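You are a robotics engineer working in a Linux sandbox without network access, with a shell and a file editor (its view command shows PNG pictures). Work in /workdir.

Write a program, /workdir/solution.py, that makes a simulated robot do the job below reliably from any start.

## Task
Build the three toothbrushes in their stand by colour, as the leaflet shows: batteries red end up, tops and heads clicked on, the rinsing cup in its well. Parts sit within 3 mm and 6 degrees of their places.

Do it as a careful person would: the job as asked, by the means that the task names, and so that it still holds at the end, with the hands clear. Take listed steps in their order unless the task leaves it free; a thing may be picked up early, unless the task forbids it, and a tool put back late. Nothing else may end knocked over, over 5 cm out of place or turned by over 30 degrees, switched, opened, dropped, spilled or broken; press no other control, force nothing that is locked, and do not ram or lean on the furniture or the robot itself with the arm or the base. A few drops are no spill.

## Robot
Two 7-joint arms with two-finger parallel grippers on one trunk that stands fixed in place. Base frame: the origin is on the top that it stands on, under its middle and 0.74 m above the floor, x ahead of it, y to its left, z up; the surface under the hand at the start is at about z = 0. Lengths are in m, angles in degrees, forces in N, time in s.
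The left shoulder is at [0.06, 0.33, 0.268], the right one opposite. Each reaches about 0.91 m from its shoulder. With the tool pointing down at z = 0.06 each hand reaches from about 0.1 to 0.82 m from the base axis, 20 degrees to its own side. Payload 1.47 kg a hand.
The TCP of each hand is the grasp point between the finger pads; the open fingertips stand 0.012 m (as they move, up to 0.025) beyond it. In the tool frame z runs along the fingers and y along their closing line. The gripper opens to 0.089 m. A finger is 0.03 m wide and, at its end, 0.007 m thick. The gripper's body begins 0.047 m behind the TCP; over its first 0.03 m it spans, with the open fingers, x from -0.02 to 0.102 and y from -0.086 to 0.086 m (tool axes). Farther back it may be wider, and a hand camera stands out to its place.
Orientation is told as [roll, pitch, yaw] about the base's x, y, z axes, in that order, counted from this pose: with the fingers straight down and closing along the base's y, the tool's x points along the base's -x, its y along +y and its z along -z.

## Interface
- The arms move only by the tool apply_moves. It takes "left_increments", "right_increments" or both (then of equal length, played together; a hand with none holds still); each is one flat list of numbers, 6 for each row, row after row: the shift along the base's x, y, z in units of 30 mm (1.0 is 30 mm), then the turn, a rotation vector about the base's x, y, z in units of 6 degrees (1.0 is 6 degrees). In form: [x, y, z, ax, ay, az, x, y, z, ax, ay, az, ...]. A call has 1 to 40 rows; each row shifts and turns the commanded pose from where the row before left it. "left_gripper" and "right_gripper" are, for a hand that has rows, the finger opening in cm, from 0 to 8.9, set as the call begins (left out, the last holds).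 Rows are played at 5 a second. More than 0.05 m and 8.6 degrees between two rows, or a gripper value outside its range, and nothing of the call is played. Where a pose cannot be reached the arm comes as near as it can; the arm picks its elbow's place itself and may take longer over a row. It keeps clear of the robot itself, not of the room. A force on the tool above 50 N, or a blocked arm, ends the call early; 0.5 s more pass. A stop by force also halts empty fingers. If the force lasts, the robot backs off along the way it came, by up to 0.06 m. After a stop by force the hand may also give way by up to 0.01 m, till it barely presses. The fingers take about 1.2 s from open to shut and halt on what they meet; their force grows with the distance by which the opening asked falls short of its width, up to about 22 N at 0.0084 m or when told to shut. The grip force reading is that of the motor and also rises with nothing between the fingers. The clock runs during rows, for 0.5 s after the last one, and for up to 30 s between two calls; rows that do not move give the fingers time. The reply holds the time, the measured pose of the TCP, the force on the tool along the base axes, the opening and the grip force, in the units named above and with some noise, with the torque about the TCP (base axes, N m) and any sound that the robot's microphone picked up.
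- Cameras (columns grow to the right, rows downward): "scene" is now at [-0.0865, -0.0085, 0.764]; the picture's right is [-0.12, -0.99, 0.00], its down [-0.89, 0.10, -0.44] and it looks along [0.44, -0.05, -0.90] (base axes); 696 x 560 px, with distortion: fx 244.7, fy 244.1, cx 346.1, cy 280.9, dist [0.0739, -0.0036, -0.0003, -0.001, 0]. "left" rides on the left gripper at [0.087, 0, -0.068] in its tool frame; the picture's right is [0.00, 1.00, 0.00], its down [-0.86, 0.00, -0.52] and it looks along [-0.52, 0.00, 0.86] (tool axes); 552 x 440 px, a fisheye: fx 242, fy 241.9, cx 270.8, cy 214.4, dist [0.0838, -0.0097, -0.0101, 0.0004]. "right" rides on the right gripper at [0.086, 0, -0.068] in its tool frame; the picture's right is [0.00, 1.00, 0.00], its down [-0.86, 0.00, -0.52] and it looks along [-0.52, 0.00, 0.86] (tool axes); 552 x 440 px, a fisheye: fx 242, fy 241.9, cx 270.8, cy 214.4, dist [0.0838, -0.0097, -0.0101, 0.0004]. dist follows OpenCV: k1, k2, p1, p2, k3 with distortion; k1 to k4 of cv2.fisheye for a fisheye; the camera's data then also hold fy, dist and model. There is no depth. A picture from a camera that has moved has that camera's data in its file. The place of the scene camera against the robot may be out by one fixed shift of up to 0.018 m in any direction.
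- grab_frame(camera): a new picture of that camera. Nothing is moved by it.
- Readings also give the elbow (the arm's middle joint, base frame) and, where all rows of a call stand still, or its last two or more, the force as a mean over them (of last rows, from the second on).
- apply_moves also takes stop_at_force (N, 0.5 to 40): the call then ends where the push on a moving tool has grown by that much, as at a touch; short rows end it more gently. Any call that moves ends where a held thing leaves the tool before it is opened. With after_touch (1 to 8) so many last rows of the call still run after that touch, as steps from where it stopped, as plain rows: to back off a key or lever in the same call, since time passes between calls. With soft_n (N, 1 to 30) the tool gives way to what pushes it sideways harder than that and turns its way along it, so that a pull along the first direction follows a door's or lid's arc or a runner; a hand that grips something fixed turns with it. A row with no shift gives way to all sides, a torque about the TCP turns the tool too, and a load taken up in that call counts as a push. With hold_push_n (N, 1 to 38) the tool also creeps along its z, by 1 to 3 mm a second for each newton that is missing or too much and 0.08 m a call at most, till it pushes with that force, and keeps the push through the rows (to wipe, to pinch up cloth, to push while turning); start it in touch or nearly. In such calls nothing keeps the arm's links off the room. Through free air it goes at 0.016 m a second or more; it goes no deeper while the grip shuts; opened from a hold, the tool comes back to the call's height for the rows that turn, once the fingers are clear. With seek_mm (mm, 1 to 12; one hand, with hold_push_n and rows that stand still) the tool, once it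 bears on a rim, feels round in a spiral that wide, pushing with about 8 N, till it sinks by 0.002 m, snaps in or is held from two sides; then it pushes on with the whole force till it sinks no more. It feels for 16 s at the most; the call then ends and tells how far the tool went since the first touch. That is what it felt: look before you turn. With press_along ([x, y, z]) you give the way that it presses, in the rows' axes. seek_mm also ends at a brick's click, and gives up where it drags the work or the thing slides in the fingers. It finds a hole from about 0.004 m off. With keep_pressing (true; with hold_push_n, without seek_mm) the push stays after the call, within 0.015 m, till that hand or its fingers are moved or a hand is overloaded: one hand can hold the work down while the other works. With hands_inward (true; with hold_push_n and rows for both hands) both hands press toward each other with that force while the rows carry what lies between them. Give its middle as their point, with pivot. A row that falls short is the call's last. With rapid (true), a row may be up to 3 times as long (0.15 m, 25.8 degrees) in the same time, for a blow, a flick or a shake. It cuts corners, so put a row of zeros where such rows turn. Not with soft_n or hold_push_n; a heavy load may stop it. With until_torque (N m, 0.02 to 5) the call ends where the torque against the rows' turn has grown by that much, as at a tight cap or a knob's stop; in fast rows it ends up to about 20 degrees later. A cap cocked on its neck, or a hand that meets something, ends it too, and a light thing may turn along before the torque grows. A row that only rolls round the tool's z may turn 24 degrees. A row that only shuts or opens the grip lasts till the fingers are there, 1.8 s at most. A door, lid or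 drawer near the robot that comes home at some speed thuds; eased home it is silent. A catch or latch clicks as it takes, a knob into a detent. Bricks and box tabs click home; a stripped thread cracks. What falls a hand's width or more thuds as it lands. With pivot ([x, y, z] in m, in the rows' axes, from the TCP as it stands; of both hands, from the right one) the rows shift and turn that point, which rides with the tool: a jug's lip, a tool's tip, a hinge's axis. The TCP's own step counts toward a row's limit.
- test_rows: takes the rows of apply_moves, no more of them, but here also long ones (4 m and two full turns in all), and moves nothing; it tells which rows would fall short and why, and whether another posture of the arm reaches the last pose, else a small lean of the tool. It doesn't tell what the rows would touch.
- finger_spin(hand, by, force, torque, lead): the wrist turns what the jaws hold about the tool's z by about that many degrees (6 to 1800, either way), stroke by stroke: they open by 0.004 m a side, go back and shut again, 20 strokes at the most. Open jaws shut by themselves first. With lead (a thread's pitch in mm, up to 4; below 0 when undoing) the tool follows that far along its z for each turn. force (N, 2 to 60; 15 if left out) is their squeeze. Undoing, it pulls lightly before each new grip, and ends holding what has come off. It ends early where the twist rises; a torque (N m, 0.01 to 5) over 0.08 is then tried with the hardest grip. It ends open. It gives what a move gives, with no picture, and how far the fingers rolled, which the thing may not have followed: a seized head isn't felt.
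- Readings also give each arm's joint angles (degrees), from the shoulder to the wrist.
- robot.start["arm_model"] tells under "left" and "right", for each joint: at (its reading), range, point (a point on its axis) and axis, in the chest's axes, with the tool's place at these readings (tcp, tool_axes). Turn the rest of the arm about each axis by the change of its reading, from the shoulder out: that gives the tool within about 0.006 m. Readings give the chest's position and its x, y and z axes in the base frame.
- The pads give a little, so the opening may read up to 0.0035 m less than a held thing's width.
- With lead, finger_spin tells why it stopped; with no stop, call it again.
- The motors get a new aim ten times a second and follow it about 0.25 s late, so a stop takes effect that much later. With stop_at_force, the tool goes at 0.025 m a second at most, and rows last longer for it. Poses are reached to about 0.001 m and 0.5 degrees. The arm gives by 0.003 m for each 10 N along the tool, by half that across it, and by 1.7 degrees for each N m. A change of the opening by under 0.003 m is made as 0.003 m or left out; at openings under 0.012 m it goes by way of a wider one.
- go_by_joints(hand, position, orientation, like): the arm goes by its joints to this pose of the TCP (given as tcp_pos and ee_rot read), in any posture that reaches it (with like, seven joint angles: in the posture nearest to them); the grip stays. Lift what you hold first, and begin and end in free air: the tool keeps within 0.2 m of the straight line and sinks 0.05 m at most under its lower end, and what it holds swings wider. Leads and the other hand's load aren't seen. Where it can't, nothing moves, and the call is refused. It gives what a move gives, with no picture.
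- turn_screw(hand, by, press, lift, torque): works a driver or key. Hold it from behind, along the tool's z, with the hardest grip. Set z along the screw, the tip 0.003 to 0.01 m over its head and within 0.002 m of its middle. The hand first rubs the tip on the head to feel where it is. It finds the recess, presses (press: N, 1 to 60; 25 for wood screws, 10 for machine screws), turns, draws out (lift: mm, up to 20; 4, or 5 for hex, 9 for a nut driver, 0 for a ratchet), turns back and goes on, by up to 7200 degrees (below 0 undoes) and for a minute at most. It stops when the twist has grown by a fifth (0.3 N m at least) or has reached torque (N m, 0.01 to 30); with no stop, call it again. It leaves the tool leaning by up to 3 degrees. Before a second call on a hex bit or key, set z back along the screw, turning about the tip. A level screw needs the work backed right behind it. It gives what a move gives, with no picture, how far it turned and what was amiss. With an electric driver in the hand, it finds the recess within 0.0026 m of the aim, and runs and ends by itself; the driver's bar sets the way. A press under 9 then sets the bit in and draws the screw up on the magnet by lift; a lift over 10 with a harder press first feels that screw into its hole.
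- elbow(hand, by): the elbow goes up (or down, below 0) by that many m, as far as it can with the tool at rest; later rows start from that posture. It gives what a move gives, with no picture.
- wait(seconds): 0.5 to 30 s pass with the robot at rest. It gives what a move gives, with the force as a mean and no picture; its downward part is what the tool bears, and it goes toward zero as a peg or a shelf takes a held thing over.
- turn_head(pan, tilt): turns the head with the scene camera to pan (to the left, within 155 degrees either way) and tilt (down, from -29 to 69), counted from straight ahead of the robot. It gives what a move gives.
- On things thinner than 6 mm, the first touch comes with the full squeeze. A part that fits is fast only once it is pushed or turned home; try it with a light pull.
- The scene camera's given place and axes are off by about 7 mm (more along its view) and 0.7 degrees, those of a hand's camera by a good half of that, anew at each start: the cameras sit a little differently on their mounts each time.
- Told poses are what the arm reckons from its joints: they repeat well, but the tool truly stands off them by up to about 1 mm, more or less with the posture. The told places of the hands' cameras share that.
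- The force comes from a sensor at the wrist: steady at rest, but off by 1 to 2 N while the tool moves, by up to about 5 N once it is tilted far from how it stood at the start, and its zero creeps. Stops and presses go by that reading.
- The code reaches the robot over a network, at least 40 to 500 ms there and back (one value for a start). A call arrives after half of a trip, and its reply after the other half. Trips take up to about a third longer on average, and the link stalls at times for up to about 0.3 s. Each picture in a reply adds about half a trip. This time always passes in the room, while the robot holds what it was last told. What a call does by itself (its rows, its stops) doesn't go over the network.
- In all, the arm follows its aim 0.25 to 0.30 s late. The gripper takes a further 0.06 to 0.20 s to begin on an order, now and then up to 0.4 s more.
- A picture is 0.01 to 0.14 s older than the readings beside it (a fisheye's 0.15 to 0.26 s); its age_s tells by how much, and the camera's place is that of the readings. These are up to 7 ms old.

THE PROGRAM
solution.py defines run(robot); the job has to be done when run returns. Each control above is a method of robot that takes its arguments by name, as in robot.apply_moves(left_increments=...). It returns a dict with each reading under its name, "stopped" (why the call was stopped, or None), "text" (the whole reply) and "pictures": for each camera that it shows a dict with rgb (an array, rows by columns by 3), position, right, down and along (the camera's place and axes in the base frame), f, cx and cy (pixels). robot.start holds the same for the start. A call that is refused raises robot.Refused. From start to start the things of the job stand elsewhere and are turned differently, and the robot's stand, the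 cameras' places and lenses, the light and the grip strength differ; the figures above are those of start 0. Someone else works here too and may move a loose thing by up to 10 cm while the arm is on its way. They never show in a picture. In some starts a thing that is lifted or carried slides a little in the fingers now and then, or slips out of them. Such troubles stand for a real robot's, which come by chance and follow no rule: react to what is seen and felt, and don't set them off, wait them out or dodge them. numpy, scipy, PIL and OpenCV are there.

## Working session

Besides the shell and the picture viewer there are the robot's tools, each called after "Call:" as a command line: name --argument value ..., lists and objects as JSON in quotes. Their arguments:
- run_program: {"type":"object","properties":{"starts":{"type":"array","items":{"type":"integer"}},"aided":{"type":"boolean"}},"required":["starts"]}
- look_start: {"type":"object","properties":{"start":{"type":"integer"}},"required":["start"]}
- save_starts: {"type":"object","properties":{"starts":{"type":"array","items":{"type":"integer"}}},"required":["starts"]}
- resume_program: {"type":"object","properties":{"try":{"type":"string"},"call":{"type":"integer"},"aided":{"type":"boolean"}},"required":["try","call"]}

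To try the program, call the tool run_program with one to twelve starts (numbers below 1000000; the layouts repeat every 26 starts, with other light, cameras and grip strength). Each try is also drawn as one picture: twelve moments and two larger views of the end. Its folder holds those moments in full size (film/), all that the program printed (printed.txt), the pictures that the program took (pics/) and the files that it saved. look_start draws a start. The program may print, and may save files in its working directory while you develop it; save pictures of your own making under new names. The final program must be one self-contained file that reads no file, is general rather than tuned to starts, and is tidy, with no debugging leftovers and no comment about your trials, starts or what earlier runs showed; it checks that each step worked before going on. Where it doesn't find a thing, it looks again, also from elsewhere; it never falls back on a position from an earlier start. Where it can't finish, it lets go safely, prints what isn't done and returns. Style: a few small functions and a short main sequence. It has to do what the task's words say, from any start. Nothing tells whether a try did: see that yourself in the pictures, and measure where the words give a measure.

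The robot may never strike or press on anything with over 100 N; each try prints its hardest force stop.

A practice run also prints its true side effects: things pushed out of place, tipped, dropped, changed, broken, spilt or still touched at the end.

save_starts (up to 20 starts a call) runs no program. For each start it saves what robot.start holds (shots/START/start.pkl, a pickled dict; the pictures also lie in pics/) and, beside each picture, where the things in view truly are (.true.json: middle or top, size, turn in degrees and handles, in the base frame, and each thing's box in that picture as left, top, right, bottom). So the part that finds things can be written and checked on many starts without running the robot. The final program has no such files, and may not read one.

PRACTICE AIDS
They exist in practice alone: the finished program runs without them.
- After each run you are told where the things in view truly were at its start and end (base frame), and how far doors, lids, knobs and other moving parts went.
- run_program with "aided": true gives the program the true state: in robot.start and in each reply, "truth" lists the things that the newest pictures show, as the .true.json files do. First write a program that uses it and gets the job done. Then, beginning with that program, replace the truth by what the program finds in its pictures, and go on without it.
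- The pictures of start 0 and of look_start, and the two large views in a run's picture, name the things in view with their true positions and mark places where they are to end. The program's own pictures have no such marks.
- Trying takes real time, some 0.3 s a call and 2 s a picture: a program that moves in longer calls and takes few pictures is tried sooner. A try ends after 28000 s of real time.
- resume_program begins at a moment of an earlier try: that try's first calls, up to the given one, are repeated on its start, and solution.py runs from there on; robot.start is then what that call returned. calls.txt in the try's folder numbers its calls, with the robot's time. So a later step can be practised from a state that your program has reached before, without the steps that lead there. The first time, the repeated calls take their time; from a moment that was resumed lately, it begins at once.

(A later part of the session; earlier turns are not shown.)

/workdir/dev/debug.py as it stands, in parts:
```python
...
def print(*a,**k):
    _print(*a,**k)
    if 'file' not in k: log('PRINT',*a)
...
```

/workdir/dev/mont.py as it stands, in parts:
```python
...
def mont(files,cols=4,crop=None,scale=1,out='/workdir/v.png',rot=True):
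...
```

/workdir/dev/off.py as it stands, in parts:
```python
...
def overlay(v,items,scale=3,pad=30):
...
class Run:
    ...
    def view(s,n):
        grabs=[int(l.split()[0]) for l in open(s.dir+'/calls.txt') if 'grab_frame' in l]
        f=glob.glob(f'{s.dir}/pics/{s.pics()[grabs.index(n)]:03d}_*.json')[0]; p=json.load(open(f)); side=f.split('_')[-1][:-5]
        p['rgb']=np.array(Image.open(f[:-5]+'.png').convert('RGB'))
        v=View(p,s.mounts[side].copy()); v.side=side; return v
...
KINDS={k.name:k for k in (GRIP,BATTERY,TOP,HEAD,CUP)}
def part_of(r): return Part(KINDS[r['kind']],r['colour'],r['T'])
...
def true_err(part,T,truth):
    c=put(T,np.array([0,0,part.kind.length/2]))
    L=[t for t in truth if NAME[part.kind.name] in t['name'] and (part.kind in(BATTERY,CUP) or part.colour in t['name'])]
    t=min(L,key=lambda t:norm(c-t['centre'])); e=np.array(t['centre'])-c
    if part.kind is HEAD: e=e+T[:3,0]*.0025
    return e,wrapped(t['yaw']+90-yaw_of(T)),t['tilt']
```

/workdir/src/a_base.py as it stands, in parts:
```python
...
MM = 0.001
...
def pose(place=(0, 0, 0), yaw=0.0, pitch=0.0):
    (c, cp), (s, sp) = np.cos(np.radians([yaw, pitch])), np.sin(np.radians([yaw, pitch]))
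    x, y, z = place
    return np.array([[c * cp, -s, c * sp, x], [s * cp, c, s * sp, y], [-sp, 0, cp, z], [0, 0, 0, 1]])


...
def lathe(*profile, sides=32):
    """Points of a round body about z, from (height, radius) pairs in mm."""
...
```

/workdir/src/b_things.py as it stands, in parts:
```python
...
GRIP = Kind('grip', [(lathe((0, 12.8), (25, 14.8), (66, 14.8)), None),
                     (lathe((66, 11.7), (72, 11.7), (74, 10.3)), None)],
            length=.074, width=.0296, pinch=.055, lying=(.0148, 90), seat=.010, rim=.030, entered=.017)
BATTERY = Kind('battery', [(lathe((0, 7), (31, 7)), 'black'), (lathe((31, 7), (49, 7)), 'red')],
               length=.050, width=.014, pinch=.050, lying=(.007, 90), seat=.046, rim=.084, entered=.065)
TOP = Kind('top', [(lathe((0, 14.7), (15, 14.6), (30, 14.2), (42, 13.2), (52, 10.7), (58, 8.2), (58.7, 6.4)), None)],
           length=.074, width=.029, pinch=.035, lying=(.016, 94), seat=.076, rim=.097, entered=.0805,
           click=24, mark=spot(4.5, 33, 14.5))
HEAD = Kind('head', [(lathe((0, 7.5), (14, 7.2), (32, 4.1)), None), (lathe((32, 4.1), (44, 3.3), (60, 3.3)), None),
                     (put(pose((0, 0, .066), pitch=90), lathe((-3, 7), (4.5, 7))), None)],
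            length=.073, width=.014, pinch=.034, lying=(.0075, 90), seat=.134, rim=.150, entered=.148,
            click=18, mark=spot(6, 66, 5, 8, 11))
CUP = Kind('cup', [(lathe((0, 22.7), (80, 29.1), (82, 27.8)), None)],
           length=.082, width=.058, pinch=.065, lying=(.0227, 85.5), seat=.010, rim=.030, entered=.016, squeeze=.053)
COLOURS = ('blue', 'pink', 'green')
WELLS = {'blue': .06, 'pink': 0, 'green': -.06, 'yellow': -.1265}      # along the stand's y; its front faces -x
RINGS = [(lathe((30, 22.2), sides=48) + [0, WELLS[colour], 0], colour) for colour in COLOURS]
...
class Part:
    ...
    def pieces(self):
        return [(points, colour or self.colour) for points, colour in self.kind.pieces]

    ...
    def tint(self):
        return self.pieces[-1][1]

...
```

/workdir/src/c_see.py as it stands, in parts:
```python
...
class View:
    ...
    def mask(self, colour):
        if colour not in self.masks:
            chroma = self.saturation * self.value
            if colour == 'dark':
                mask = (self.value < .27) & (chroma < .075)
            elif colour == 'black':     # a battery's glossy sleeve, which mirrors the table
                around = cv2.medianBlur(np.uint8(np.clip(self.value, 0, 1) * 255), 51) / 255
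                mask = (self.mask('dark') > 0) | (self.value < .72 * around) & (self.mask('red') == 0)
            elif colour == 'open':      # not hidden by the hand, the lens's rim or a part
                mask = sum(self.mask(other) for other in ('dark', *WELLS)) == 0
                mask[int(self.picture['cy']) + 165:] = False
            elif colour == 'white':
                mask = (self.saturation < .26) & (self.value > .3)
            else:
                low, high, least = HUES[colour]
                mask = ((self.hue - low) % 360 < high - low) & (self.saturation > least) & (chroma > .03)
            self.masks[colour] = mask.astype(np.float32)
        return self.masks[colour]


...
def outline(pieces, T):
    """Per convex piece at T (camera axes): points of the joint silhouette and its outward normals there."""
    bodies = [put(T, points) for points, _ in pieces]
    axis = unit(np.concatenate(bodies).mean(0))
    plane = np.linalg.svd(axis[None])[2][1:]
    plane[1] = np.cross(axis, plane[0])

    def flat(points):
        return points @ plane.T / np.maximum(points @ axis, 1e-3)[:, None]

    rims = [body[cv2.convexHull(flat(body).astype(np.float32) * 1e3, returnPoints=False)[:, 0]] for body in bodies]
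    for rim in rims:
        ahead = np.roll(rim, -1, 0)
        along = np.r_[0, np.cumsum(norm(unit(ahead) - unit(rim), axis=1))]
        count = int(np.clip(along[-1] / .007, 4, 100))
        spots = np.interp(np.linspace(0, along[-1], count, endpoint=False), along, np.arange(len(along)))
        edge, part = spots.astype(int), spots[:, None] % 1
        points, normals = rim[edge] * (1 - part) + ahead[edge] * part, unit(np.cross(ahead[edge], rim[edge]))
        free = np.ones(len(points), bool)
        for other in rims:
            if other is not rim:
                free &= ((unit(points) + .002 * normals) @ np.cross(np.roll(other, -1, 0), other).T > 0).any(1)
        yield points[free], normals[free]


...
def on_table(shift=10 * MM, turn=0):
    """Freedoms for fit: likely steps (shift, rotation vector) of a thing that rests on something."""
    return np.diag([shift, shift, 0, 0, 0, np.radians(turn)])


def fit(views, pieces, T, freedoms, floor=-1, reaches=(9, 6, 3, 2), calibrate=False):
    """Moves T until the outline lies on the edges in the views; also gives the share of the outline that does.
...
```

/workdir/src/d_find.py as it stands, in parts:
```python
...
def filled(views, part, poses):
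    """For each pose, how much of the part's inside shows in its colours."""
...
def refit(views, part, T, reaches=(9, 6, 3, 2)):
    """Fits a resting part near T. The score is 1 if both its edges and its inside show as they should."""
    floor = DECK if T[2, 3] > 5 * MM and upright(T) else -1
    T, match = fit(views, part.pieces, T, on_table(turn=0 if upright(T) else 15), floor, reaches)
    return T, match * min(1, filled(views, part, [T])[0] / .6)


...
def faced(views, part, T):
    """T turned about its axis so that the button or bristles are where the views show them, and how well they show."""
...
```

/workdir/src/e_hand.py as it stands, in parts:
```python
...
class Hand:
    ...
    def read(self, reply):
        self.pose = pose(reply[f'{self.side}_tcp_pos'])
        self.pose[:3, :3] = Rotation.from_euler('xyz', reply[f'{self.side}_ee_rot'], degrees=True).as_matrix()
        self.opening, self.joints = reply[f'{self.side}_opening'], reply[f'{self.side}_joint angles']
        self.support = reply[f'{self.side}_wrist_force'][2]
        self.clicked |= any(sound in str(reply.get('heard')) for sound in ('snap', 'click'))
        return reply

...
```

```bash
cd /workdir && cat dev/off.py dev/t10.py dev/mont.py lg.sh build.sh; ls runs; ls dev; ./lg.sh 014 7 | head -120
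```

```text
import sys,pickle,glob,time,json
sys.path[:0]=['/workdir','/workdir/dev']
import numpy as np,cv2
from mont import mont
np.set_printoptions(suppress=True,linewidth=220,precision=2)
import os
exec(''.join(open(f).read() for f in sorted(glob.glob('/workdir/src/*.py'))))
SETS={int(f.split('start')[1].split('/')[0]):f for f in glob.glob('/workdir/runs/01[01]_*/views.pkl')}
def dataset(s):
    o=pickle.load(open(SETS[s],'rb')); M={'left':np.eye(4),'right':np.eye(4)}
    V=[]
    for x in o:
        v=View(x['pic'],M[x['side']]); v.side=x['side']; v.tag=x['tag']; V.append(v)
    T={}
    for x in o:
        for t in x['truth']: T[(t['name'],tuple(t['centre']))]=t
    return V,list(T.values())
def u8(v): return np.clip(v.rgb*255,0,255).astype(np.uint8)
def classes(v):
    im=np.zeros(v.rgb.shape,np.uint8)+90
    for c,col in dict(white=(255,255,255),dark=(0,0,0),wood=(150,80,20),blue=(0,0,255),green=(0,200,0),pink=(255,100,200),red=(255,0,0),yellow=(255,255,0)).items(): im[v.mask(c)>0]=col
    return im
def overlay(v,items,scale=3,pad=30):
    im=cv2.resize(u8(v),None,fx=scale,fy=scale,interpolation=cv2.INTER_CUBIC); U=[]
    for pieces,T in items:
        for P,N in outline(pieces,inv(v.frame)@T):
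            if not len(P): continue
            uv=(v.project(P)+.5)*scale-.5; U.append(uv)
            for u in uv: cv2.circle(im,(int(round(u[0])),int(round(u[1]))),1,(255,255,255),-1)
    U=np.concatenate(U); a=np.maximum(U.min(0)-pad,0).astype(int); b=(U.max(0)+pad).astype(int)
    return im[a[1]:b[1],a[0]:b[0]]
def true_stand(T):
    st=[t for t in T if 'stand' in t['name']][0]
    return pose(np.array([*st['centre'][:2],0])+pose(yaw=st['yaw'])[:3,:3]@[-.0368,.0044,0],st['yaw']+90)
from PIL import Image
class Run:
    def __init__(s,name):
        s.dir=glob.glob(f'/workdir/runs/{name}*')[0]; d=pickle.load(open(s.dir+'/record.pkl','rb')); s.rec=d['record']; s.mounts=d['mounts']; s.stand=d['stand']
    def view(s,n):
        grabs=[int(l.split()[0]) for l in open(s.dir+'/calls.txt') if 'grab_frame' in l]
        f=glob.glob(f'{s.dir}/pics/{s.pics()[grabs.index(n)]:03d}_*.json')[0]; p=json.load(open(f)); side=f.split('_')[-1][:-5]
        p['rgb']=np.array(Image.open(f[:-5]+'.png').convert('RGB'))
        v=View(p,s.mounts[side].copy()); v.side=side; return v
    def pics(s): return sorted(int(os.path.basename(f).split('_')[0]) for f in glob.glob(s.dir+'/pics/*.json') if not os.path.basename(f).startswith('000'))
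KINDS={k.name:k for k in (GRIP,BATTERY,TOP,HEAD,CUP)}
def part_of(r): return Part(KINDS[r['kind']],r['colour'],r['T'])
NAME={'grip':'brush grip','top':'motor top','head':'brush head','cup':'cup','battery':'battery'}
def true_err(part,T,truth):
    c=put(T,np.array([0,0,part.kind.length/2]))
    L=[t for t in truth if NAME[part.kind.name] in t['name'] and (part.kind in(BATTERY,CUP) or part.colour in t['name'])]
    t=min(L,key=lambda t:norm(c-t['centre'])); e=np.array(t['centre'])-c
    if part.kind is HEAD: e=e+T[:3,0]*.0025
    return e,wrapped(t['yaw']+90-yaw_of(T)),t['tilt']
from off import *
import collections
E=collections.defaultdict(list)
for n in sys.argv[1:]:
  R=Run(n); stand=R.stand; ref=None
  for r in R.rec:
    if r['tag'] not in('grasped','over','set'): continue
    v=R.view(r['pic']); p=part_of(r); H=r['hand']
    fr=np.zeros((3,6)); fr[0,2]=5*MM; fr[1,:3]=H[:3,1]*2*MM; fr[2,:3]=np.cross(H[:3,1],[0,0,1])*.5*MM
    T,sc=fit([v],p.pieces,r['T'],fr,reaches=(9,5,3,2))
    e,dy,_=true_err(p,r['T'],r['truth']); dz=(T-r['T'])[2,3]
    if r['tag']=='grasped': ref=dz; e0=e[2]; continue
    E['abs'+p.kind.name].append((dz-e[2])*1e3); E['dif'+p.kind.name].append((dz-ref-e[2])*1e3); E['sc'+p.kind.name].append(sc)
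    if p.kind is TOP and r['tag']=='over': F,fs=faced([v],p,T); E['yaw'].append(true_err(p,F,r['truth'])[1]); E['yawsc'].append(fs)
    if r['tag']!='over': continue
    ks=[GRIP,BATTERY,TOP,HEAD]; below=ks[:ks.index(p.kind)] if p.kind is not CUP else []
    w=np.array([0,WELLS[p.colour],0])
    if below:
        b=Part(TOP if p.kind is HEAD else GRIP,p.colour); B=stand@pose(w+[0,0,b.kind.seat]); true=B[:3,3]+true_err(b,B,r['truth'])[0]
    else:
        try: true=put(true_stand(r['truth']),w)
        except IndexError: continue
    built=[Part(k,c) for k in ks for c in COLOURS]; built=built[:[(q.kind,q.colour) for q in built].index((p.kind,p.colour))] if p.kind is not CUP else built
    def group(cols): return [(P,c) for P,c in RINGS if c in cols]+[(P+[0,WELLS[q.colour],q.kind.seat],c) for q in built if q.colour in cols for P,c in q.pieces if c!='black' and not(q.kind is BATTERY and any(o.kind is TOP and o.colour==q.colour for o in built))]
    S1,s1=fit([v],RINGS,stand,on_table(3*MM,turn=1),reaches=(5,3,2))
    S2,s2=fit([v],group(COLOURS),stand,on_table(3*MM,turn=1),reaches=(5,3,2),floor=.029)
    res=dict(A=put(stand,w),B=put(S1,w),C=put(S2,w)); s3=0
    if p.kind is not CUP: S3,s3=fit([v],group([p.colour]),S2,on_table(1*MM),reaches=(3,2),floor=.029); res['D']=put(S3,w)
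    s1=s2
    for k,x in res.items(): E[k+p.kind.name].append(norm((true-x-e)[:2])*1e3)
    E['s1'+p.kind.name].append(s1);E['s3'+p.kind.name].append(s3)
for k in sorted(E): print(k,np.round(E[k],1 if k[0] not in 's' else 2), 'rms %.1f'%np.sqrt(np.mean(np.square(E[k]))))
import sys
from PIL import Image, ImageDraw
def mont(files,cols=4,crop=None,scale=1,out='/workdir/v.png',rot=True):
    ims=[]
    for f in files:
        m=Image.open(f).convert('RGB') if isinstance(f,str) else Image.fromarray(f)
        if rot: m=m.rotate(180)
        if crop: m=m.crop(crop)
        m=m.resize((int(m.width*scale),int(m.height*scale)),Image.BICUBIC)
        if isinstance(f,str): ImageDraw.Draw(m).text((3,3),f[-22:],fill=(255,255,0))
        ims.append(m)
    w,h=max(m.width for m in ims),max(m.height for m in ims)
    W=Image.new('RGB',(w*cols,h*((len(ims)+cols-1)//cols)))
    for i,m in enumerate(ims): W.paste(m,((i%cols)*w,(i//cols)*h))
    W.save(out)
if __name__=='__main__':
    mont(sys.argv[3:],int(sys.argv[1]),None,float(sys.argv[2]))
#!/bin/bash
# lg.sh run start pattern
sed -e 's/ (red end up)//; s/true-est/e/; s/clicked/c/; s/^ *[0-9.]* #/#/; s/  */ /g' runs/$1_start$2/log.txt | grep -v 'eased\|test:' | cut -c1-${W:-150}
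#!/bin/bash
cd /workdir; cat src/*.py dev/debug.py > solution.py; python3 -m py_compile solution.py; date
002_start1
004_start0
005_start0
006_start0
007_start0
008_start0
009_start0
010_start1
010_start2
011_start13
011_start21
011_start4
011_start6
011_start7
011_start9
012_start1
013_start1
013_start2
013_start3
013_start7
014_start1
014_start2
014_start3
014_start7
015_start0
cal0.py
col.py
collect.py
debug.py
hand.py
hand2.py
lib0.py
lib1.py
m0.pkl
meas.py
mont.py
off.py
prof.py
room.py
st.py
t1.py
t10.py
t11.py
t2.py
t3.py
t4.py
t5.py
t6.py
t7.py
t8.py
t9.py
vis0.py
#75 PLAN blue grip left cost 2.2 from (17.5 22.2 6.4) tw 179 p -20 to (47.1 -14.3 7.4) tw 39 p -20
#79 seen blue grip 0.73 (173.0 223.7 0.0) e (-0.0 1.3 0.0) tilt 0
#84 held grasped o 29.6 e (-0.8 0.5 -0.0) tilt 0 in hand (0.9 0.3 -0.3)
#90 held over o 29.6 e (0.6 0.7 0.3) tilt 0 in hand (0.5 0.9 0.1)
#90 stand box 0.96 (-0.9 -0.7) -0.4 rings 1.00 (0.1 -0.5) -0.1
#95 lowered foot (473.7 -143.8 26.5) Fz -0.8 o 29.2 c False
#96 txt: the left tool went since the first touch: [-0.0009, 0.0039, -0.0002]
#96 sought foot (473.1 -140.7 9.4) Fz 2.5 o 29.2 c False
#103 seen blue grip 0.90 (473.6 -142.2 10.0) e (0.4 2.2 0.0) tilt 0
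#106 PLAN pink grip right cost 0.0 from (39.0 7.7 6.5) tw 201 p -0 to (41.6 -16.1 7.5) tw 205 p -0
#110 seen pink grip 0.93 (388.7 76.5 0.0) e (0.3 1.5 0.0) tilt 0
#115 held grasped o 28.7 e (1.8 -0.2 -0.0) tilt 0 in hand (-1.4 1.1 -0.0)
#119 held over o 28.7 e (1.3 -0.5 0.5) tilt 0 in hand (-1.3 0.5 0.5)
#119 stand box 0.85 (0.7 2.1) 0.6 rings 0.70 (-0.0 2.5) 0.7
#126 lowered foot (415.8 -158.1 27.4) Fz 0.3 o 28.7 c False
#127 txt: the right tool went since the first touch: [-0.0004, 0.0001, -0.0171] | stopped in row 8 (right hand): it sank and bears again, or is held f
#127 sought foot (415.4 -157.9 9.9) Fz 1.2 o 28.7 c False
#131 seen pink grip 0.73 (417.2 -158.3 9.9) e (-0.2 0.3 0.1) tilt 0
#134 PLAN green grip left cost 1.2 from (26.9 28.6 6.4) tw 199 p -20 to (36.1 -17.2 7.4) tw 277 p -20
#138 seen green grip 0.94 (265.0 284.2 0.0) e (-0.0 1.8 0.0) tilt 0
#143 held grasped o 29.6 e (0.7 0.6 -0.0) tilt 0 in hand (-0.8 -0.4 0.3)
#149 held over o 29.6 e (0.2 0.7 -0.8) tilt 0 in hand (-0.9 -0.3 -0.5)
#149 stand box 0.94 (-0.5 -1.9) -0.3 rings 0.80 (0.2 -1.6) -0.2
#152 lowered foot (358.0 -176.7 28.6) Fz 0.0 o 29.6 c False
#153 txt: the left tool went since the first touch: [-0.0004, 0.0001, -0.017] | stopped in row 8 (left hand): it sank and bears again, or is held from
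#153 sought foot (357.9 -175.8 10.6) Fz 1.0 o 29.6 c False
#157 seen green grip 0.81 (358.9 -176.4 10.8) e (-0.9 1.4 -0.8) tilt 0
#160 PLAN blue battery right cost 0.9 from (24.1 -44.0 5.9) tw 146 p -20 to (47.5 -14.0 10.5) tw 136 p -20
#164 seen blue battery 0.85 (237.8 -441.3 0.0) e (0.2 0.3 0.0) tilt 0
#169 held grasped o 13.9 e (0.2 0.2 -0.0) tilt 1 in hand (-0.2 -0.2 0.1)
#174 held over o 13.9 e (0.6 0.3 0.6) tilt 1 in hand (-0.2 0.5 0.7)
#174 seen blue grip 0.81 (473.1 -141.2 10.0) e (0.9 1.2 0.0) tilt 0
#181 lowered foot (473.3 -140.8 53.9) Fz 1.0 o 13.9 c False
#185 seen blue battery 0.69 (473.0 -141.7 45.0) e (0.0 1.7 1.0) tilt 0
#188 PLAN pink battery right cost 0.1 from (33.4 -33.9 6.0) tw 178 p -0 to (41.6 -16.0 10.6) tw 175 p -0
#192 seen pink battery 0.23 (333.3 -339.1 0.0) e (0.7 0.1 0.0) tilt 0
#192 PRINT the pink battery is not where it was; looking again
#227 PLAN pink battery right cost 0.1 from (33.4 -33.9 6.0) tw 193 p -0 to (41.5 -15.8 10.6) tw 190 p -0
#231 seen pink battery 0.23 (333.6 -339.3 0.0) e (0.4 0.3 0.0) tilt 0
#231 PRINT the pink battery is not where it was; looking again
#266 PLAN pink battery right cost 0.1 from (33.4 -33.9 6.0) tw 193 p -0 to (41.5 -15.9 10.6) tw 190 p -0
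#270 seen pink battery 0.30 (334.1 -339.1 0.0) e (-0.1 0.1 0.0) tilt 0
#270 PRINT the pink battery is not where it was; looking again
#305 PLAN pink battery right cost 0.7 from (21.5 -20.6 5.9) tw 186 p -20 to (41.9 -15.8 10.5) tw 188 p -20
#309 seen pink battery 0.83 (212.1 -207.7 0.0) e (-0.1 0.7 0.0) tilt 0
#314 held grasped o 13.9 e (0.2 -0.8 -0.0) tilt 1 in hand (0.2 0.8 -0.1)
#319 held over o 13.9 e (-0.1 -1.0 -0.4) tilt 0 in hand (0.2 1.0 -0.5)
#319 seen pink grip 0.86 (415.7 -158.2 10.0) e (1.3 0.2 0.0) tilt 0
#322 lowered foot (415.5 -156.9 53.7) Fz -0.2 o 13.9 c False
#326 seen pink battery 0.47 (416.1 -158.4 45.3) e (-0.1 0.4 0.7) tilt 0
#329 PLAN green battery right cost 0.1 from (33.4 -34.0 6.0) tw 178 p -0 to (35.8 -17.6 10.6) tw 176 p -0
#333 seen green battery 0.24 (333.3 -339.4 0.0) e (0.7 0.4 0.0) tilt 0
#333 PRINT the green battery is not where it was; looking again
#368 PLAN green battery right cost 0.1 from (33.4 -34.0 6.0) tw 178 p -0 to (35.8 -17.6 10.6) tw 176 p -0
#372 seen green battery 0.32 (338.0 -340.1 0.0) e (-4.0 1.1 0.0) tilt 0
#377 held grasped o 13.9 e (-4.0 0.1 1.0) tilt 1 in hand (4.0 -0.1 1.0)
#382 held over o 13.9 e (-3.0 -1.6 0.7) tilt 1 in hand (3.4 -0.2 0.7)
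#382 seen green grip 0.79 (358.6 -175.5 10.0) e (-0.6 0.5 0.0) tilt 0
#389 lowered foot (358.6 -175.1 83.6) Fz 0.3 o 13.9 c False
#390 txt: the right tool went since the first touch: [-0.0009, 0.0025, -0.0337] | stopped in row 8 (right hand): it sank and bears again, or is held f
#390 sought foot (361.2 -171.9 50.0) Fz 1.0 o 13.9 c False
#394 seen green battery 0.14 (355.9 -176.4 47.6) e (3.1 2.4 -1.6) tilt 0
#397 PLAN blue top left cost 4.9 from (46.6 19.9 3.2) tw 191 p -35 to (44.0 21.8 3.1) tw 75 p 59
#401 seen blue top 0.97 (433.4 200.7 16.0) e (-0.2 1.4 0.6) tilt 94
#406 held grasped o 29.9 e (-0.2 0.1 0.6) tilt 94 in hand (0.5 -0.1 0.4)
#412 held set o 29.9 e (-0.2 -1.2 0.1) tilt 2 dyaw 2 in hand (-0.6 0.2 -1.0)
#418 PLAN blue top right cost 1.6 from (43.7 19.8 4.4) tw 208 p 20 to (47.6 -14.5 12.0) tw 59 p 20
#422 seen blue top 0.47 (439.3 198.6 0.0) e (-0.3 0.4 0.0) tilt 0 dyaw 3
#427 held grasped o 29.9 e (0.1 -0.3 -0.0) tilt 0 dyaw 3 in hand (0.1 0.3 0.0)
#432 held over o 29.9 e (-0.1 -0.3 -0.9) tilt 0 dyaw 3 in hand (0.5 -0.3 -0.8)
#432 seen blue grip 0.27 (473.4 -140.5 10.0) e (0.6 0.5 0.0) tilt 0
#439 lowered foot (473.8 -139.9 77.7) Fz 0.5 o 29.9 c False
#440 txt: heard: snap
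#440 pressed foot (476.3 -140.6 66.2) Fz 17.1 o 29.9 c True
#447 seen blue top 0.62 (473.0 -142.0 74.1) e (0.0 1.0 1.9) tilt 0 dyaw -3 face -3.5 0.66
#450 PLAN pink top right cost 2.7 from (30.6 -2.3 4.5) tw 14 p -0 to (41.6 -15.9 12.1) tw 70 p -0
#454 seen pink top 0.95 (305.7 -22.0 0.0) e (0.3 1.0 0.0) tilt 0 dyaw -5
#459 held grasped o 29.9 e (0.5 0.6 0.0) tilt 0 dyaw -5 in hand (0.8 0.1 0.0)
#464 held over o 29.9 e (0.7 -0.6 0.0) tilt 0 dyaw -4 in hand (0.9 0.1 0.0)
#464 seen pink grip 0.54 (416.8 -159.2 10.0) e (-0.8 1.2 0.0) tilt 0
#471 lowered foot (416.4 -159.4 77.8) Fz 1.5 o 29.9 c False
#472 txt: heard: snap
#472 pressed foot (418.3 -157.2 76.1) Fz 24.0 o 29.9 c True
#480 seen pink top 0.71 (414.5 -157.6 77.9) e (0.5 -0.4 -1.9) tilt 0 dyaw -7 face -6.9 0.64
#483 PLAN green top right cost 1.8 from (32.0 3.4 4.5) tw 79 p -0 to (35.8 -17.6 12.1) tw 131 p -0
#487 seen green top 0.90 (319.2 34.3 0.0) e (-0.2 0.7 0.0) tilt 0 dyaw 9
#492 held grasped o 29.9 e (-0.1 -0.0 0.0) tilt 0 dyaw 9 in hand (-0.1 -0.1 0.0)
#497 held over o 29.6 e (0.2 0.7 -0.3) tilt 0 dyaw 9 in hand (-0.7 0.0 -0.3)
#497 seen green grip 0.27 (358.7 -174.7 10.0) e (0.3 0.7 0.0) tilt 0
#504 lowered foot (358.6 -174.6 77.4) Fz 1.2 o 29.6 c False
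#505 txt: heard: snap
#505 pressed foot (360.2 -172.9 76.0) Fz 23.4 o 29.9 c True
#513 seen green top 0.73 (358.3 -176.1 74.8) e (0.7 1.1 1.2) tilt 0 dyaw 5 face 13.1 0.59
#516 PLAN blue head right cost 7.6 from (46.3 -42.1 6.2) tw 176 p -0 to (47.3 -14.2 17.8) tw 278 p -0
#520 seen blue head 0.81 (463.9 -421.3 18.0) e (-0.4 -0.1 -0.5) tilt 0 dyaw -0
#525 held grasped o 13.6 e (-0.5 -0.8 0.4) tilt 0 dyaw -0 in hand (0.4 0.9 0.4)
#530 held over o 13.6 e (-0.1 -0.9 -0.7) tilt 0 dyaw -0 in hand (-0.8 0.3 -0.7)
#530 seen blue top 0.65 (472.8 -141.4 76.0) e (0.2 0.4 0.0) tilt 0 dyaw -3
#537 lowered foot (472.6 -141.0 144.6) Fz -0.9 o 13.6 c False
#538 txt: heard: snap
#538 pressed foot (476.8 -139.4 134.1) Fz 17.9 o 13.6 c True
#547 seen blue head 0.70 (473.4 -138.6 131.1) e (0.3 -2.8 3.4) tilt 0 dyaw -0 face 147.8 0.13
#550 PLAN pink head right cost 4.0 from (45.4 -47.1 6.2) tw 169 p -0 to (41.6 -15.9 17.8) tw 280 p -0
#554 seen pink head 0.78 (456.3 -470.9 18.0) e (0.2 0.5 -0.5) tilt 0 dyaw -0
#559 held grasped o 13.6 e (-0.8 -0.7 0.5) tilt 1 dyaw -0 in hand (0.7 0.8 0.5)
#564 held over o 13.6 e (-0.5 0.5 -0.7) tilt 1 dyaw -0 in hand (0.6 0.3 -0.7)
#564 seen pink top 0.67 (415.4 -157.8 76.0) e (0.6 -0.2 0.0) tilt 0 dyaw -7
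#571 lowered foot (415.7 -157.9 144.6) Fz -0.8 o 13.6 c False
#572 txt: heard: snap
#572 pressed foot (419.2 -156.6 133.9) Fz 18.4 o 13.6 c True
#580 seen pink head 0.72 (415.5 -154.1 129.9) e (1.2 -3.3 4.6) tilt 0 dyaw -1 face 102.2 0.00
#583 PLAN green head right cost 4.0 from (47.1 -37.3 6.2) tw 183 p -0 to (35.8 -17.6 17.8) tw 281 p -0
#587 seen green head 0.81 (471.7 -372.8 18.0) e (-0.2 0.5 -0.5) tilt 0 dyaw -0
#592 held grasped o 13.6 e (-0.3 0.0 0.5) tilt 0 dyaw -0 in hand (0.3 0.0 0.5)
#597 held over o 13.6 e (0.3 -0.3 -1.1) tilt 1 dyaw -0 in hand (-0.4 -0.2 -1.1)
#597 seen green top 0.67 (358.8 -175.1 76.0) e (0.2 0.1 0.0) tilt 0 dyaw 5
#602 lowered foot (359.4 -175.1 145.2) Fz -0.8 o 13.6 c False
#603 txt: heard: snap
#603 pressed foot (362.2 -173.0 134.4) Fz 17.9 o 13.6 c True
#611 seen green head 0.72 (358.2 -171.5 130.2) e (0.5 -2.9 4.3) tilt 0 dyaw -1 face 118.7 0.06
```

```bash
cd /workdir && python3 - <<'E'
import re
p='src/c_see.py'; s=open(p).read()
s=s.replace("""            elif colour == 'open': ""","""            elif colour == 'shiny red':
                mask = self.mask('red') + self.mask('pink') > 0
            elif colour == 'open': """)
s=s.replace("(self.mask('red') == 0)","(self.mask('shiny red') == 0)")
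open(p,'w').write(s)
p='src/b_things.py'; s=open(p).read()
s=s.replace("(lathe((31, 7), (49, 7)), 'red')","(lathe((31, 7), (49, 7)), 'shiny red')")
s=s.replace("return self.pieces[-1][1]","return 'red' if self.kind is BATTERY else self.colour")
open(p,'w').write(s)
E
cat > dev/t12.py <<'E'
from off import *
import collections
E=collections.defaultdict(list); ims=[]
for n in sys.argv[2:]:
  R=Run(n)
  for r,nx in zip(R.rec,R.rec[1:]+[None]):
    if r['tag']!='seen' or r['T'][2,3]>.02 or r['kind']!=sys.argv[1] or (r['T'][2,3]>.005 and r['kind'] in('grip','cup')): continue
    v=R.view(r['pic']); p=part_of(r)
    e,_,_=true_err(p,r['T'],r['truth'])
    if norm(e)>.02: continue
    T0=pose(e*[1,1,0]+[.002,-.002,0])@r['T']
    T,sc=refit([v],p,T0); e,_,_=true_err(p,T,r['truth'])
    print(n,r['pic'],p,round(sc,2),e*1e3); ims.append(overlay(v,[(p.pieces,T)]))
mont(ims,6,rot=False)
E
python3 dev/t12.py battery 014_start1 014_start2 014_start3 014_start7; cat dev/t3.py
```

```text
014_start1 158 blue battery (red end up) 0.84 [-0.79  0.63  0.  ]
014_start1 186 pink battery (red end up) 0.74 [-1.53  0.01  0.  ]
014_start1 211 green battery (red end up) 0.82 [-0.74  0.69  0.  ]
014_start2 164 blue battery (red end up) 0.77 [-0.37 -0.81  0.  ]
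014_start2 192 pink battery (red end up) 0.77 [ 0.34 -1.83  0.  ]
014_start2 218 green battery (red end up) 0.77 [ 0.5  -1.96  0.  ]
014_start3 161 blue battery (red end up) 0.79 [-1.58 -1.58  0.  ]
014_start3 189 pink battery (red end up) 0.79 [-1.78 -1.5   0.  ]
014_start3 216 green battery (red end up) 0.63 [-1.31 -0.7   0.  ]
014_start7 164 blue battery (red end up) 0.86 [0.17 0.36 0.  ]
014_start7 192 pink battery (red end up) 0.61 [-1.18  0.32  0.  ]
014_start7 231 pink battery (red end up) 0.68 [-2.2   0.92  0.  ]
014_start7 270 pink battery (red end up) 0.72 [-1.82  0.64  0.  ]
014_start7 309 pink battery (red end up) 0.83 [-0.07  0.71  0.  ]
014_start7 333 green battery (red end up) 0.67 [-1.82  0.6   0.  ]
014_start7 372 green battery (red end up) 0.64 [-1.9   0.72  0.  ]
from off import *
import off
off.DEBUG=len(sys.argv)>1
NAME={'grip':'brush grip','top':'motor top','head':'brush head','cup':'cup','battery':'battery'}
def err(p,T):
    k=p.kind; c=put(p.pose,np.array([0,0,k.length/2]))
    t=min([t for t in T if NAME[k.name] in t['name'] and (k in(BATTERY,CUP) or p.colour in t['name'])],key=lambda t:norm(c-t['centre']))
    s=f"{p.colour[0]}{k.name[:3]} {(c-t['centre'])[0]*1e3:.1f},{(c-t['centre'])[1]*1e3:.1f}"
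    if upright(p.pose)!=(t['tilt']<20): s+=' WRONG'
    if k.mark is not None:
        f=-p.pose[:3,0]; s+=f" y{wrapped(np.degrees(np.arctan2(f[1],f[0]))-(t['yaw']-90 if upright(p.pose) else t['yaw']+90)):.0f}"
    return s
for s in ([int(a) for a in sys.argv[1:]] or sorted(SETS)):
    V,T=dataset(s); S=[v for v in V if v.tag=='survey']
    ts=true_stand(T); tl=[x for x in T if x['name']=='leaflet'][0]; tl=pose([*tl['centre'][:2],0],tl['yaw']+90)@pose((-.0965,0,0))
    for side in('left','right'): fit([v for v in V if v.side==side],RINGS,ts,on_table(turn=5),reaches=(12,9,6,3,2,2),calibrate=True)
    def loose(p):
        x,y,_=put(inv(tl),p); a,b,_=put(inv(ts),p)
        return not(x>0 and abs(y)<.21) and not(-.052<a<.043 and -.168<b<.094)
    P=[Part(k,c) for k in(GRIP,BATTERY,TOP,HEAD) for c in COLOURS]+[Part(CUP,'yellow')]
    t=time.time(); find_parts(S,P,loose)
    print(s,round(time.time()-t,1),' | '.join(err(p,T) if p.pose is not None else f'MISSING {p}' for p in P))
```

```bash
cd /workdir && python3 dev/t3.py
```

```text
1 5.7 bgri 1.7,-1.7 | pgri 1.4,-1.5 | ggri 1.7,-1.2 | bbat 1.2,-0.9 | pbat 1.8,-0.7 | gbat 0.7,-0.9 | btop 2.1,-1.9 y-0 | ptop 1.3,-1.4 y0 | gtop 2.3,-2.0 y-0 | bhea 2.7,-0.8 y-0 | phea 1.8,-0.6 y-2 | ghea 2.3,-1.3 y-7 | ycup 1.4,-0.1
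2 4.7 bgri -0.6,1.1 | pgri 0.3,0.6 | ggri -0.8,1.5 | bbat -0.1,0.8 | pbat -0.7,1.6 | gbat -0.4,1.3 | btop -0.0,1.8 y-0 | ptop 11.3,14.9 y161 | gtop -0.1,1.8 y1 | bhea 0.6,2.0 y-8 | phea 0.1,2.6 y-3 | ghea 0.6,1.6 y-10 | ycup 0.6,2.0
4 6.4 bgri 1.0,-1.4 | pgri 0.3,-1.6 | ggri -0.2,-2.2 | bbat 0.0,-1.4 | pbat 0.3,-2.1 | gbat 0.9,-2.1 | btop -0.1,-1.6 y0 | ptop -0.2,-1.2 y-13 | gtop 0.4,-1.8 y65 | bhea 1.0,-0.9 y-2 | phea 1.3,-0.7 y1 | ghea 1.5,-2.2 y3 | ycup 1.6,-0.5
6 4.9 bgri 0.6,1.7 | pgri 0.7,0.7 | ggri 1.3,2.1 | bbat -0.0,0.8 | pbat 0.7,0.9 | gbat 0.9,1.0 | btop 0.2,2.8 y-0 | ptop 0.8,2.2 y0 | gtop 1.3,2.2 y-0 | bhea 2.0,1.2 y-9 | phea 0.7,1.9 y-5 | ghea 2.1,0.8 y-5 | ycup 0.9,2.0
7 6.9 bgri -0.7,0.4 | pgri -0.8,-0.9 | ggri 0.7,-0.7 | bbat -0.3,0.6 | pbat -0.2,0.6 | gbat -0.4,-0.7 | btop -0.6,-0.9 y-0 | ptop -0.8,-1.0 y4 | gtop 0.0,-0.8 y-5 | bhea 1.0,1.5 y3 | phea 1.2,0.2 y7 | ghea 0.6,0.7 y6 | ycup 0.5,0.8
9 5.1 bgri 1.0,-1.3 | pgri 0.8,-1.0 | ggri 0.5,-1.3 | bbat 1.0,-0.6 | pbat 1.0,-0.7 | gbat 1.6,-0.3 | btop 1.2,-1.6 y1 | ptop 0.8,-1.0 y1 | gtop 1.0,-0.7 y-1 | bhea 2.5,-0.6 y-7 | phea 2.7,-0.3 y-4 | ghea 2.8,-0.4 y-2 | ycup 1.6,0.8
13 5.0 bgri -0.7,-0.4 | pgri -0.3,-0.9 | ggri -0.1,-1.4 | bbat -0.1,-1.4 | pbat 0.8,-0.0 | gbat 0.2,-0.5 | btop -1.1,-0.1 y-0 | ptop 0.2,-0.7 y0 | gtop -0.3,-0.5 y-0 | bhea 1.2,-1.5 y-12 | phea 1.3,-0.7 y-5 | ghea 1.9,-1.9 y-4 | ycup 1.7,0.4
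21 4.6 bgri 1.5,-1.6 | pgri 0.7,-1.4 | ggri 2.1,-0.0 | bbat 1.7,-0.0 | pbat 1.5,-0.8 | gbat 1.9,0.2 | btop 0.9,-0.3 y-2 | ptop 1.3,-0.5 y0 | gtop 2.4,-0.5 y-0 | bhea 2.6,-0.4 y-13 | phea 1.9,0.5 y-4 | ghea 3.1,-0.2 y-6 | ycup 2.3,1.5
```

View /workdir/v.png

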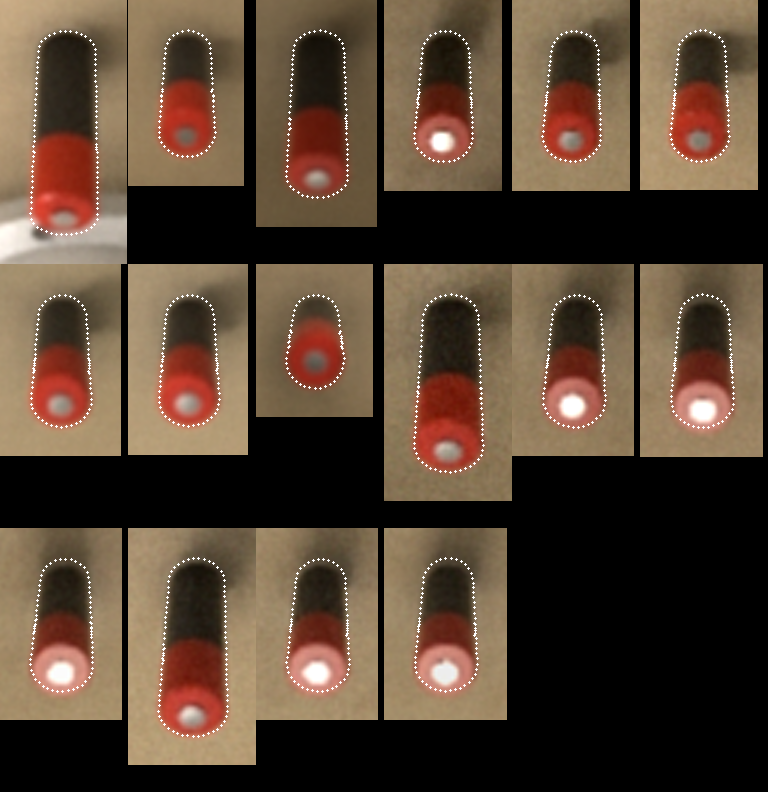

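```bash
cd /workdir && python3 - <<'E'
p='src/c_see.py'; s=open(p).read()
s=s.replace("""    for rim in rims:
        ahead = np.roll(rim, -1, 0)""","""    for i, rim in enumerate(rims):
        ahead = np.roll(rim, -1, 0)""")
s=s.replace("""        for other in rims:
            if other is not rim:
""","""        for j, other in enumerate(rims):
            if j > i or j < i and pieces[j][1] == pieces[i][1]:
""")
s=s.replace('''"""Per convex piece at T (camera axes): points of the joint silhouette and its outward normals there."""''','''"""Per convex piece at T (camera axes): the points of its silhouette that others leave free, and the normals there."""''')
open(p,'w').write(s)
E
cat > dev/t13.py <<'E'
from off import *
import collections
E=collections.defaultdict(list)
ks=[GRIP,BATTERY,TOP,HEAD]
for n in sys.argv[1:]:
  R=Run(n); stand=R.stand
  for pr,r in zip(R.rec,R.rec[1:]):
    if r['tag']=='seen' and r['kind']=='top' and r['T'][2,3]<.005:
        v=R.view(r['pic']); p=part_of(r); T,sc=refit([v],p,r['T']); F,fs=faced([v],p,T); E['hoveryaw'].append(true_err(p,F,r['truth'])[1]); E['shoveryaw'].append(fs)
    if r['tag']!='seen' or r['T'][2,3]<.005 or pr['tag'] not in('seen','stand') or pr['pic']==r['pic'] or r['T'][2,2]<.9 or abs(r['T'][2,3]-KINDS[r['kind']].seat)>.008: continue
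    v=R.view(r['pic']); p=part_of(r)
    built=[Part(k,c) for k in ks for c in COLOURS]; built=built[:[(q.kind,q.colour) for q in built].index((p.kind,p.colour))] if p.kind is not CUP else built
    G=RINGS+[(P+[0,WELLS[q.colour],q.kind.seat],c) for q in built if q.kind is not BATTERY for P,c in q.pieces]
    S,s=fit([v],G,stand,on_table(3*MM,turn=1),reaches=(5,3,2),floor=.029); E['sstand'+p.kind.name].append(s)
    def test(q):
        seat=S@pose((0,WELLS[q.colour],q.kind.seat))
        T,sc=fit([v],q.pieces,seat,np.diag([1,1,1,0,0,0])*MM,floor=q.kind.rim,reaches=(4,3,2))
        return T,sc,norm((T-seat)[:3,3])*1e3,filled([v],q,[T])[0]
    T,sc,d,f=test(p); E['spos'+p.kind.name].append(sc); E['dpos'+p.kind.name].append(d); E['sfill'+p.kind.name].append(f)
    if p.kind is TOP: F,fs=faced([v],p,T); E['postyaw'].append(true_err(p,F,r['truth'])[1]); E['spostyaw'].append(fs)
    if p.kind is not CUP:
      negs=([Part(ks[ks.index(p.kind)+1],p.colour)] if p.kind is not HEAD else [])+([Part(p.kind,COLOURS[COLOURS.index(p.colour)+1])] if p.colour!='green' else [Part(CUP,'yellow')])
      for q in negs: T,sc,d,f=test(q); E['sneg'+q.kind.name].append(sc)
for k in sorted(E): print(k,np.round(E[k],1 if k[0] not in 's' else 2))
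E
python3 dev/t13.py 014_start1 014_start2 014_start3 014_start7; python3 dev/t10.py 014_start1 014_start2 014_start3 014_start7 | grep '^abs\|^sc\|^C'
```

```text
dposbattery [0.9 0.6 0.5 0.7 0.7 0.6 1.4 0.4 1.1 0.8 1.1 1.4]
dposcup [1.3 2.9]
dposgrip [0.8 0.8 0.7 0.3 0.7 0.5 0.7 0.8 1.2 0.9 1.4 0.9]
dposhead [0.7 0.9 1.7 0.9 1.2 0.9]
dpostop [0.3 1.1 0.9 1.3 0.9 0.8]
hoveryaw [  -2.3    2.5   -1.6    1.    -2.4   99.7  136.8  168.8 -163.2    1.9   84.6  103.7   -1.9  -77.2   -0.6   -0.5]
postyaw [-0.4  1.2  0.2  0.3 -0.8 -8.7]
sfillbattery [0.5  0.46 0.55 0.58 0.46 0.57 0.57 0.47 0.65 0.53 0.48 0.81]
sfillcup [1.   0.58]
sfillgrip [1.   1.   1.   1.   1.   0.95 1.   1.   0.99 1.   1.   1.  ]
sfillhead [1.   1.   0.63 1.   1.   1.  ]
sfilltop [0.96 0.98 1.   1.   1.   1.  ]
shoveryaw [0.42 0.23 0.45 0.6  0.39 0.32 0.34 0.34 0.34 0.62 0.34 0.33 0.41 0.31 0.52 0.59]
snegbattery [0.   0.26 0.   0.04 0.   0.   0.03 0.   0.42 0.   0.   0.47 0.   0.   0.   0.   0.52 0.   0.07 0.  ]
snegcup [0. 0. 0. 0. 0. 0. 0. 0. 0. 0. 0. 0.]
sneggrip [0.02 0.03 0.02 0.01 0.03 0.01 0.02 0.03]
sneghead [0. 0. 0. 0. 0. 0. 0. 0. 0. 0.]
snegtop [0.   0.   0.   0.   0.   0.   0.   0.   0.   0.   0.04 0.   0.   0.   0.   0.  ]
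sposbattery [0.9  0.6  1.   0.96 0.62 0.58 0.96 0.58 0.92 0.94 0.67 1.  ]
sposcup [0.58 0.68]
sposgrip [0.86 0.7  0.71 0.82 0.81 0.83 0.84 0.75 0.88 0.88 0.66 0.8 ]
sposhead [0.8  0.84 0.53 0.81 0.82 0.82]
spostop [0.93 0.93 0.96 0.91 0.93 0.92]
spostyaw [0.58 0.59 0.6  0.67 0.65 0.6 ]
sstandbattery [0.94 0.89 0.78 0.9  0.93 0.78 0.86 0.9  0.91 0.93 0.84 0.87]
sstandcup [0.76 0.73]
sstandgrip [0.87 0.9  0.88 0.89 0.88 0.81 0.9  0.9  0.88 0.89 0.85 0.81]
sstandhead [0.77 0.74 0.79 0.87 0.88 0.91]
sstandtop [0.75 0.77 0.83 0.81 0.71 0.81]
Cbattery [1.9 2.3 1.1 2.3 1.4 1.2 2.2 1.6 2.2 1.3 1.7 3.3] rms 2.0
Ccup [2.  0.3] rms 1.4
Cgrip [1.  1.5 1.1 2.4 2.9 1.  1.1 2.5 2.9 2.  2.1 1.7] rms 2.0
Chead [0.5 1.  4.7 1.  0.7 0.2] rms 2.0
Ctop [2.5 1.9 0.5 1.5 1.5 2.3 1.6 1.3 1.8 3.9 0.3 1.3 1.  1.4 1.1 0.6] rms 1.8
absbattery [-0.1  1.6  1.7 -1.2 -0.1 -0.2  1.2  1.5 -2.8  1.3 -0.4  3.5] rms 1.7
abscup [-0.8 -1.1] rms 1.0
absgrip [-0.3  0.5  0.3 -0.4 -0.1 -0.1 -0.9  0.8 -0.4 -3.2 -0.1  1. ] rms 1.1
abshead [-2.5 -2.2  3.  -2.7 -0.1 -0.5] rms 2.1
abstop [ 1.1  1.   1.4  1.1  0.4 -0.1  0.7  0.3 -0.7  1.8 -0.3 -1.1 -0.5 -0.6 -1.1  0.1 -0.2 -0.6 -0.1  1.4  0.3 -1.8 -2.  -0.4 -0.1 -0.1 -0.2 -0.8  3.1  1.3  0.5 -0.1] rms 1.1
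scbattery [0.76 0.53 0.8  0.7  0.49 0.6  0.84 0.57 0.63 0.73 0.77 0.56] rms 0.7
sccup [0.71 0.51] rms 0.6
scgrip [0.75 0.75 0.8  0.83 0.72 0.75 0.72 0.78 0.79 0.69 0.66 0.76] rms 0.8
schead [0.6  0.74 0.5  0.73 0.8  0.77] rms 0.7
sctop [0.72 0.75 0.77 0.48 0.76 0.7  0.71 0.74 0.71 0.77 0.83 0.86 0.78 0.85 0.84 0.74 0.83 0.84 0.79 0.79 0.74 0.69 0.79 0.86 0.83 0.85 0.84 0.86 0.53 0.85 0.65 0.78] rms 0.8
```

```bash
cd /workdir && cat > dev/t14.py <<'E'
from off import *
ims=[]
for n in sys.argv[1:]:
  R=Run(n)
  for pr,r in zip(R.rec,R.rec[1:]):
    if r['tag']=='seen' and r['kind']=='top' and r['T'][2,2]>.9 and pr['pic']!=r['pic']:
        v=R.view(r['pic']); p=part_of(r); T,sc=refit([v],p,r['T']); F,fs=faced([v],p,T); e=true_err(p,F,r['truth'])[1]
        im=overlay(v,[(p.pieces,T),([(TOP.mark+np.random.randn(*TOP.mark.shape)*1e-5,'x')],F)],scale=2,pad=12).copy()
        cv2.putText(im,f'{e:.0f} {fs:.2f}',(2,12),0,.45,(0,255,255),1); ims.append(im)
mont(ims,8,rot=False)
E
python3 dev/t14.py 014_start1 014_start2 014_start3 014_start7
```

```text
(no output)
```

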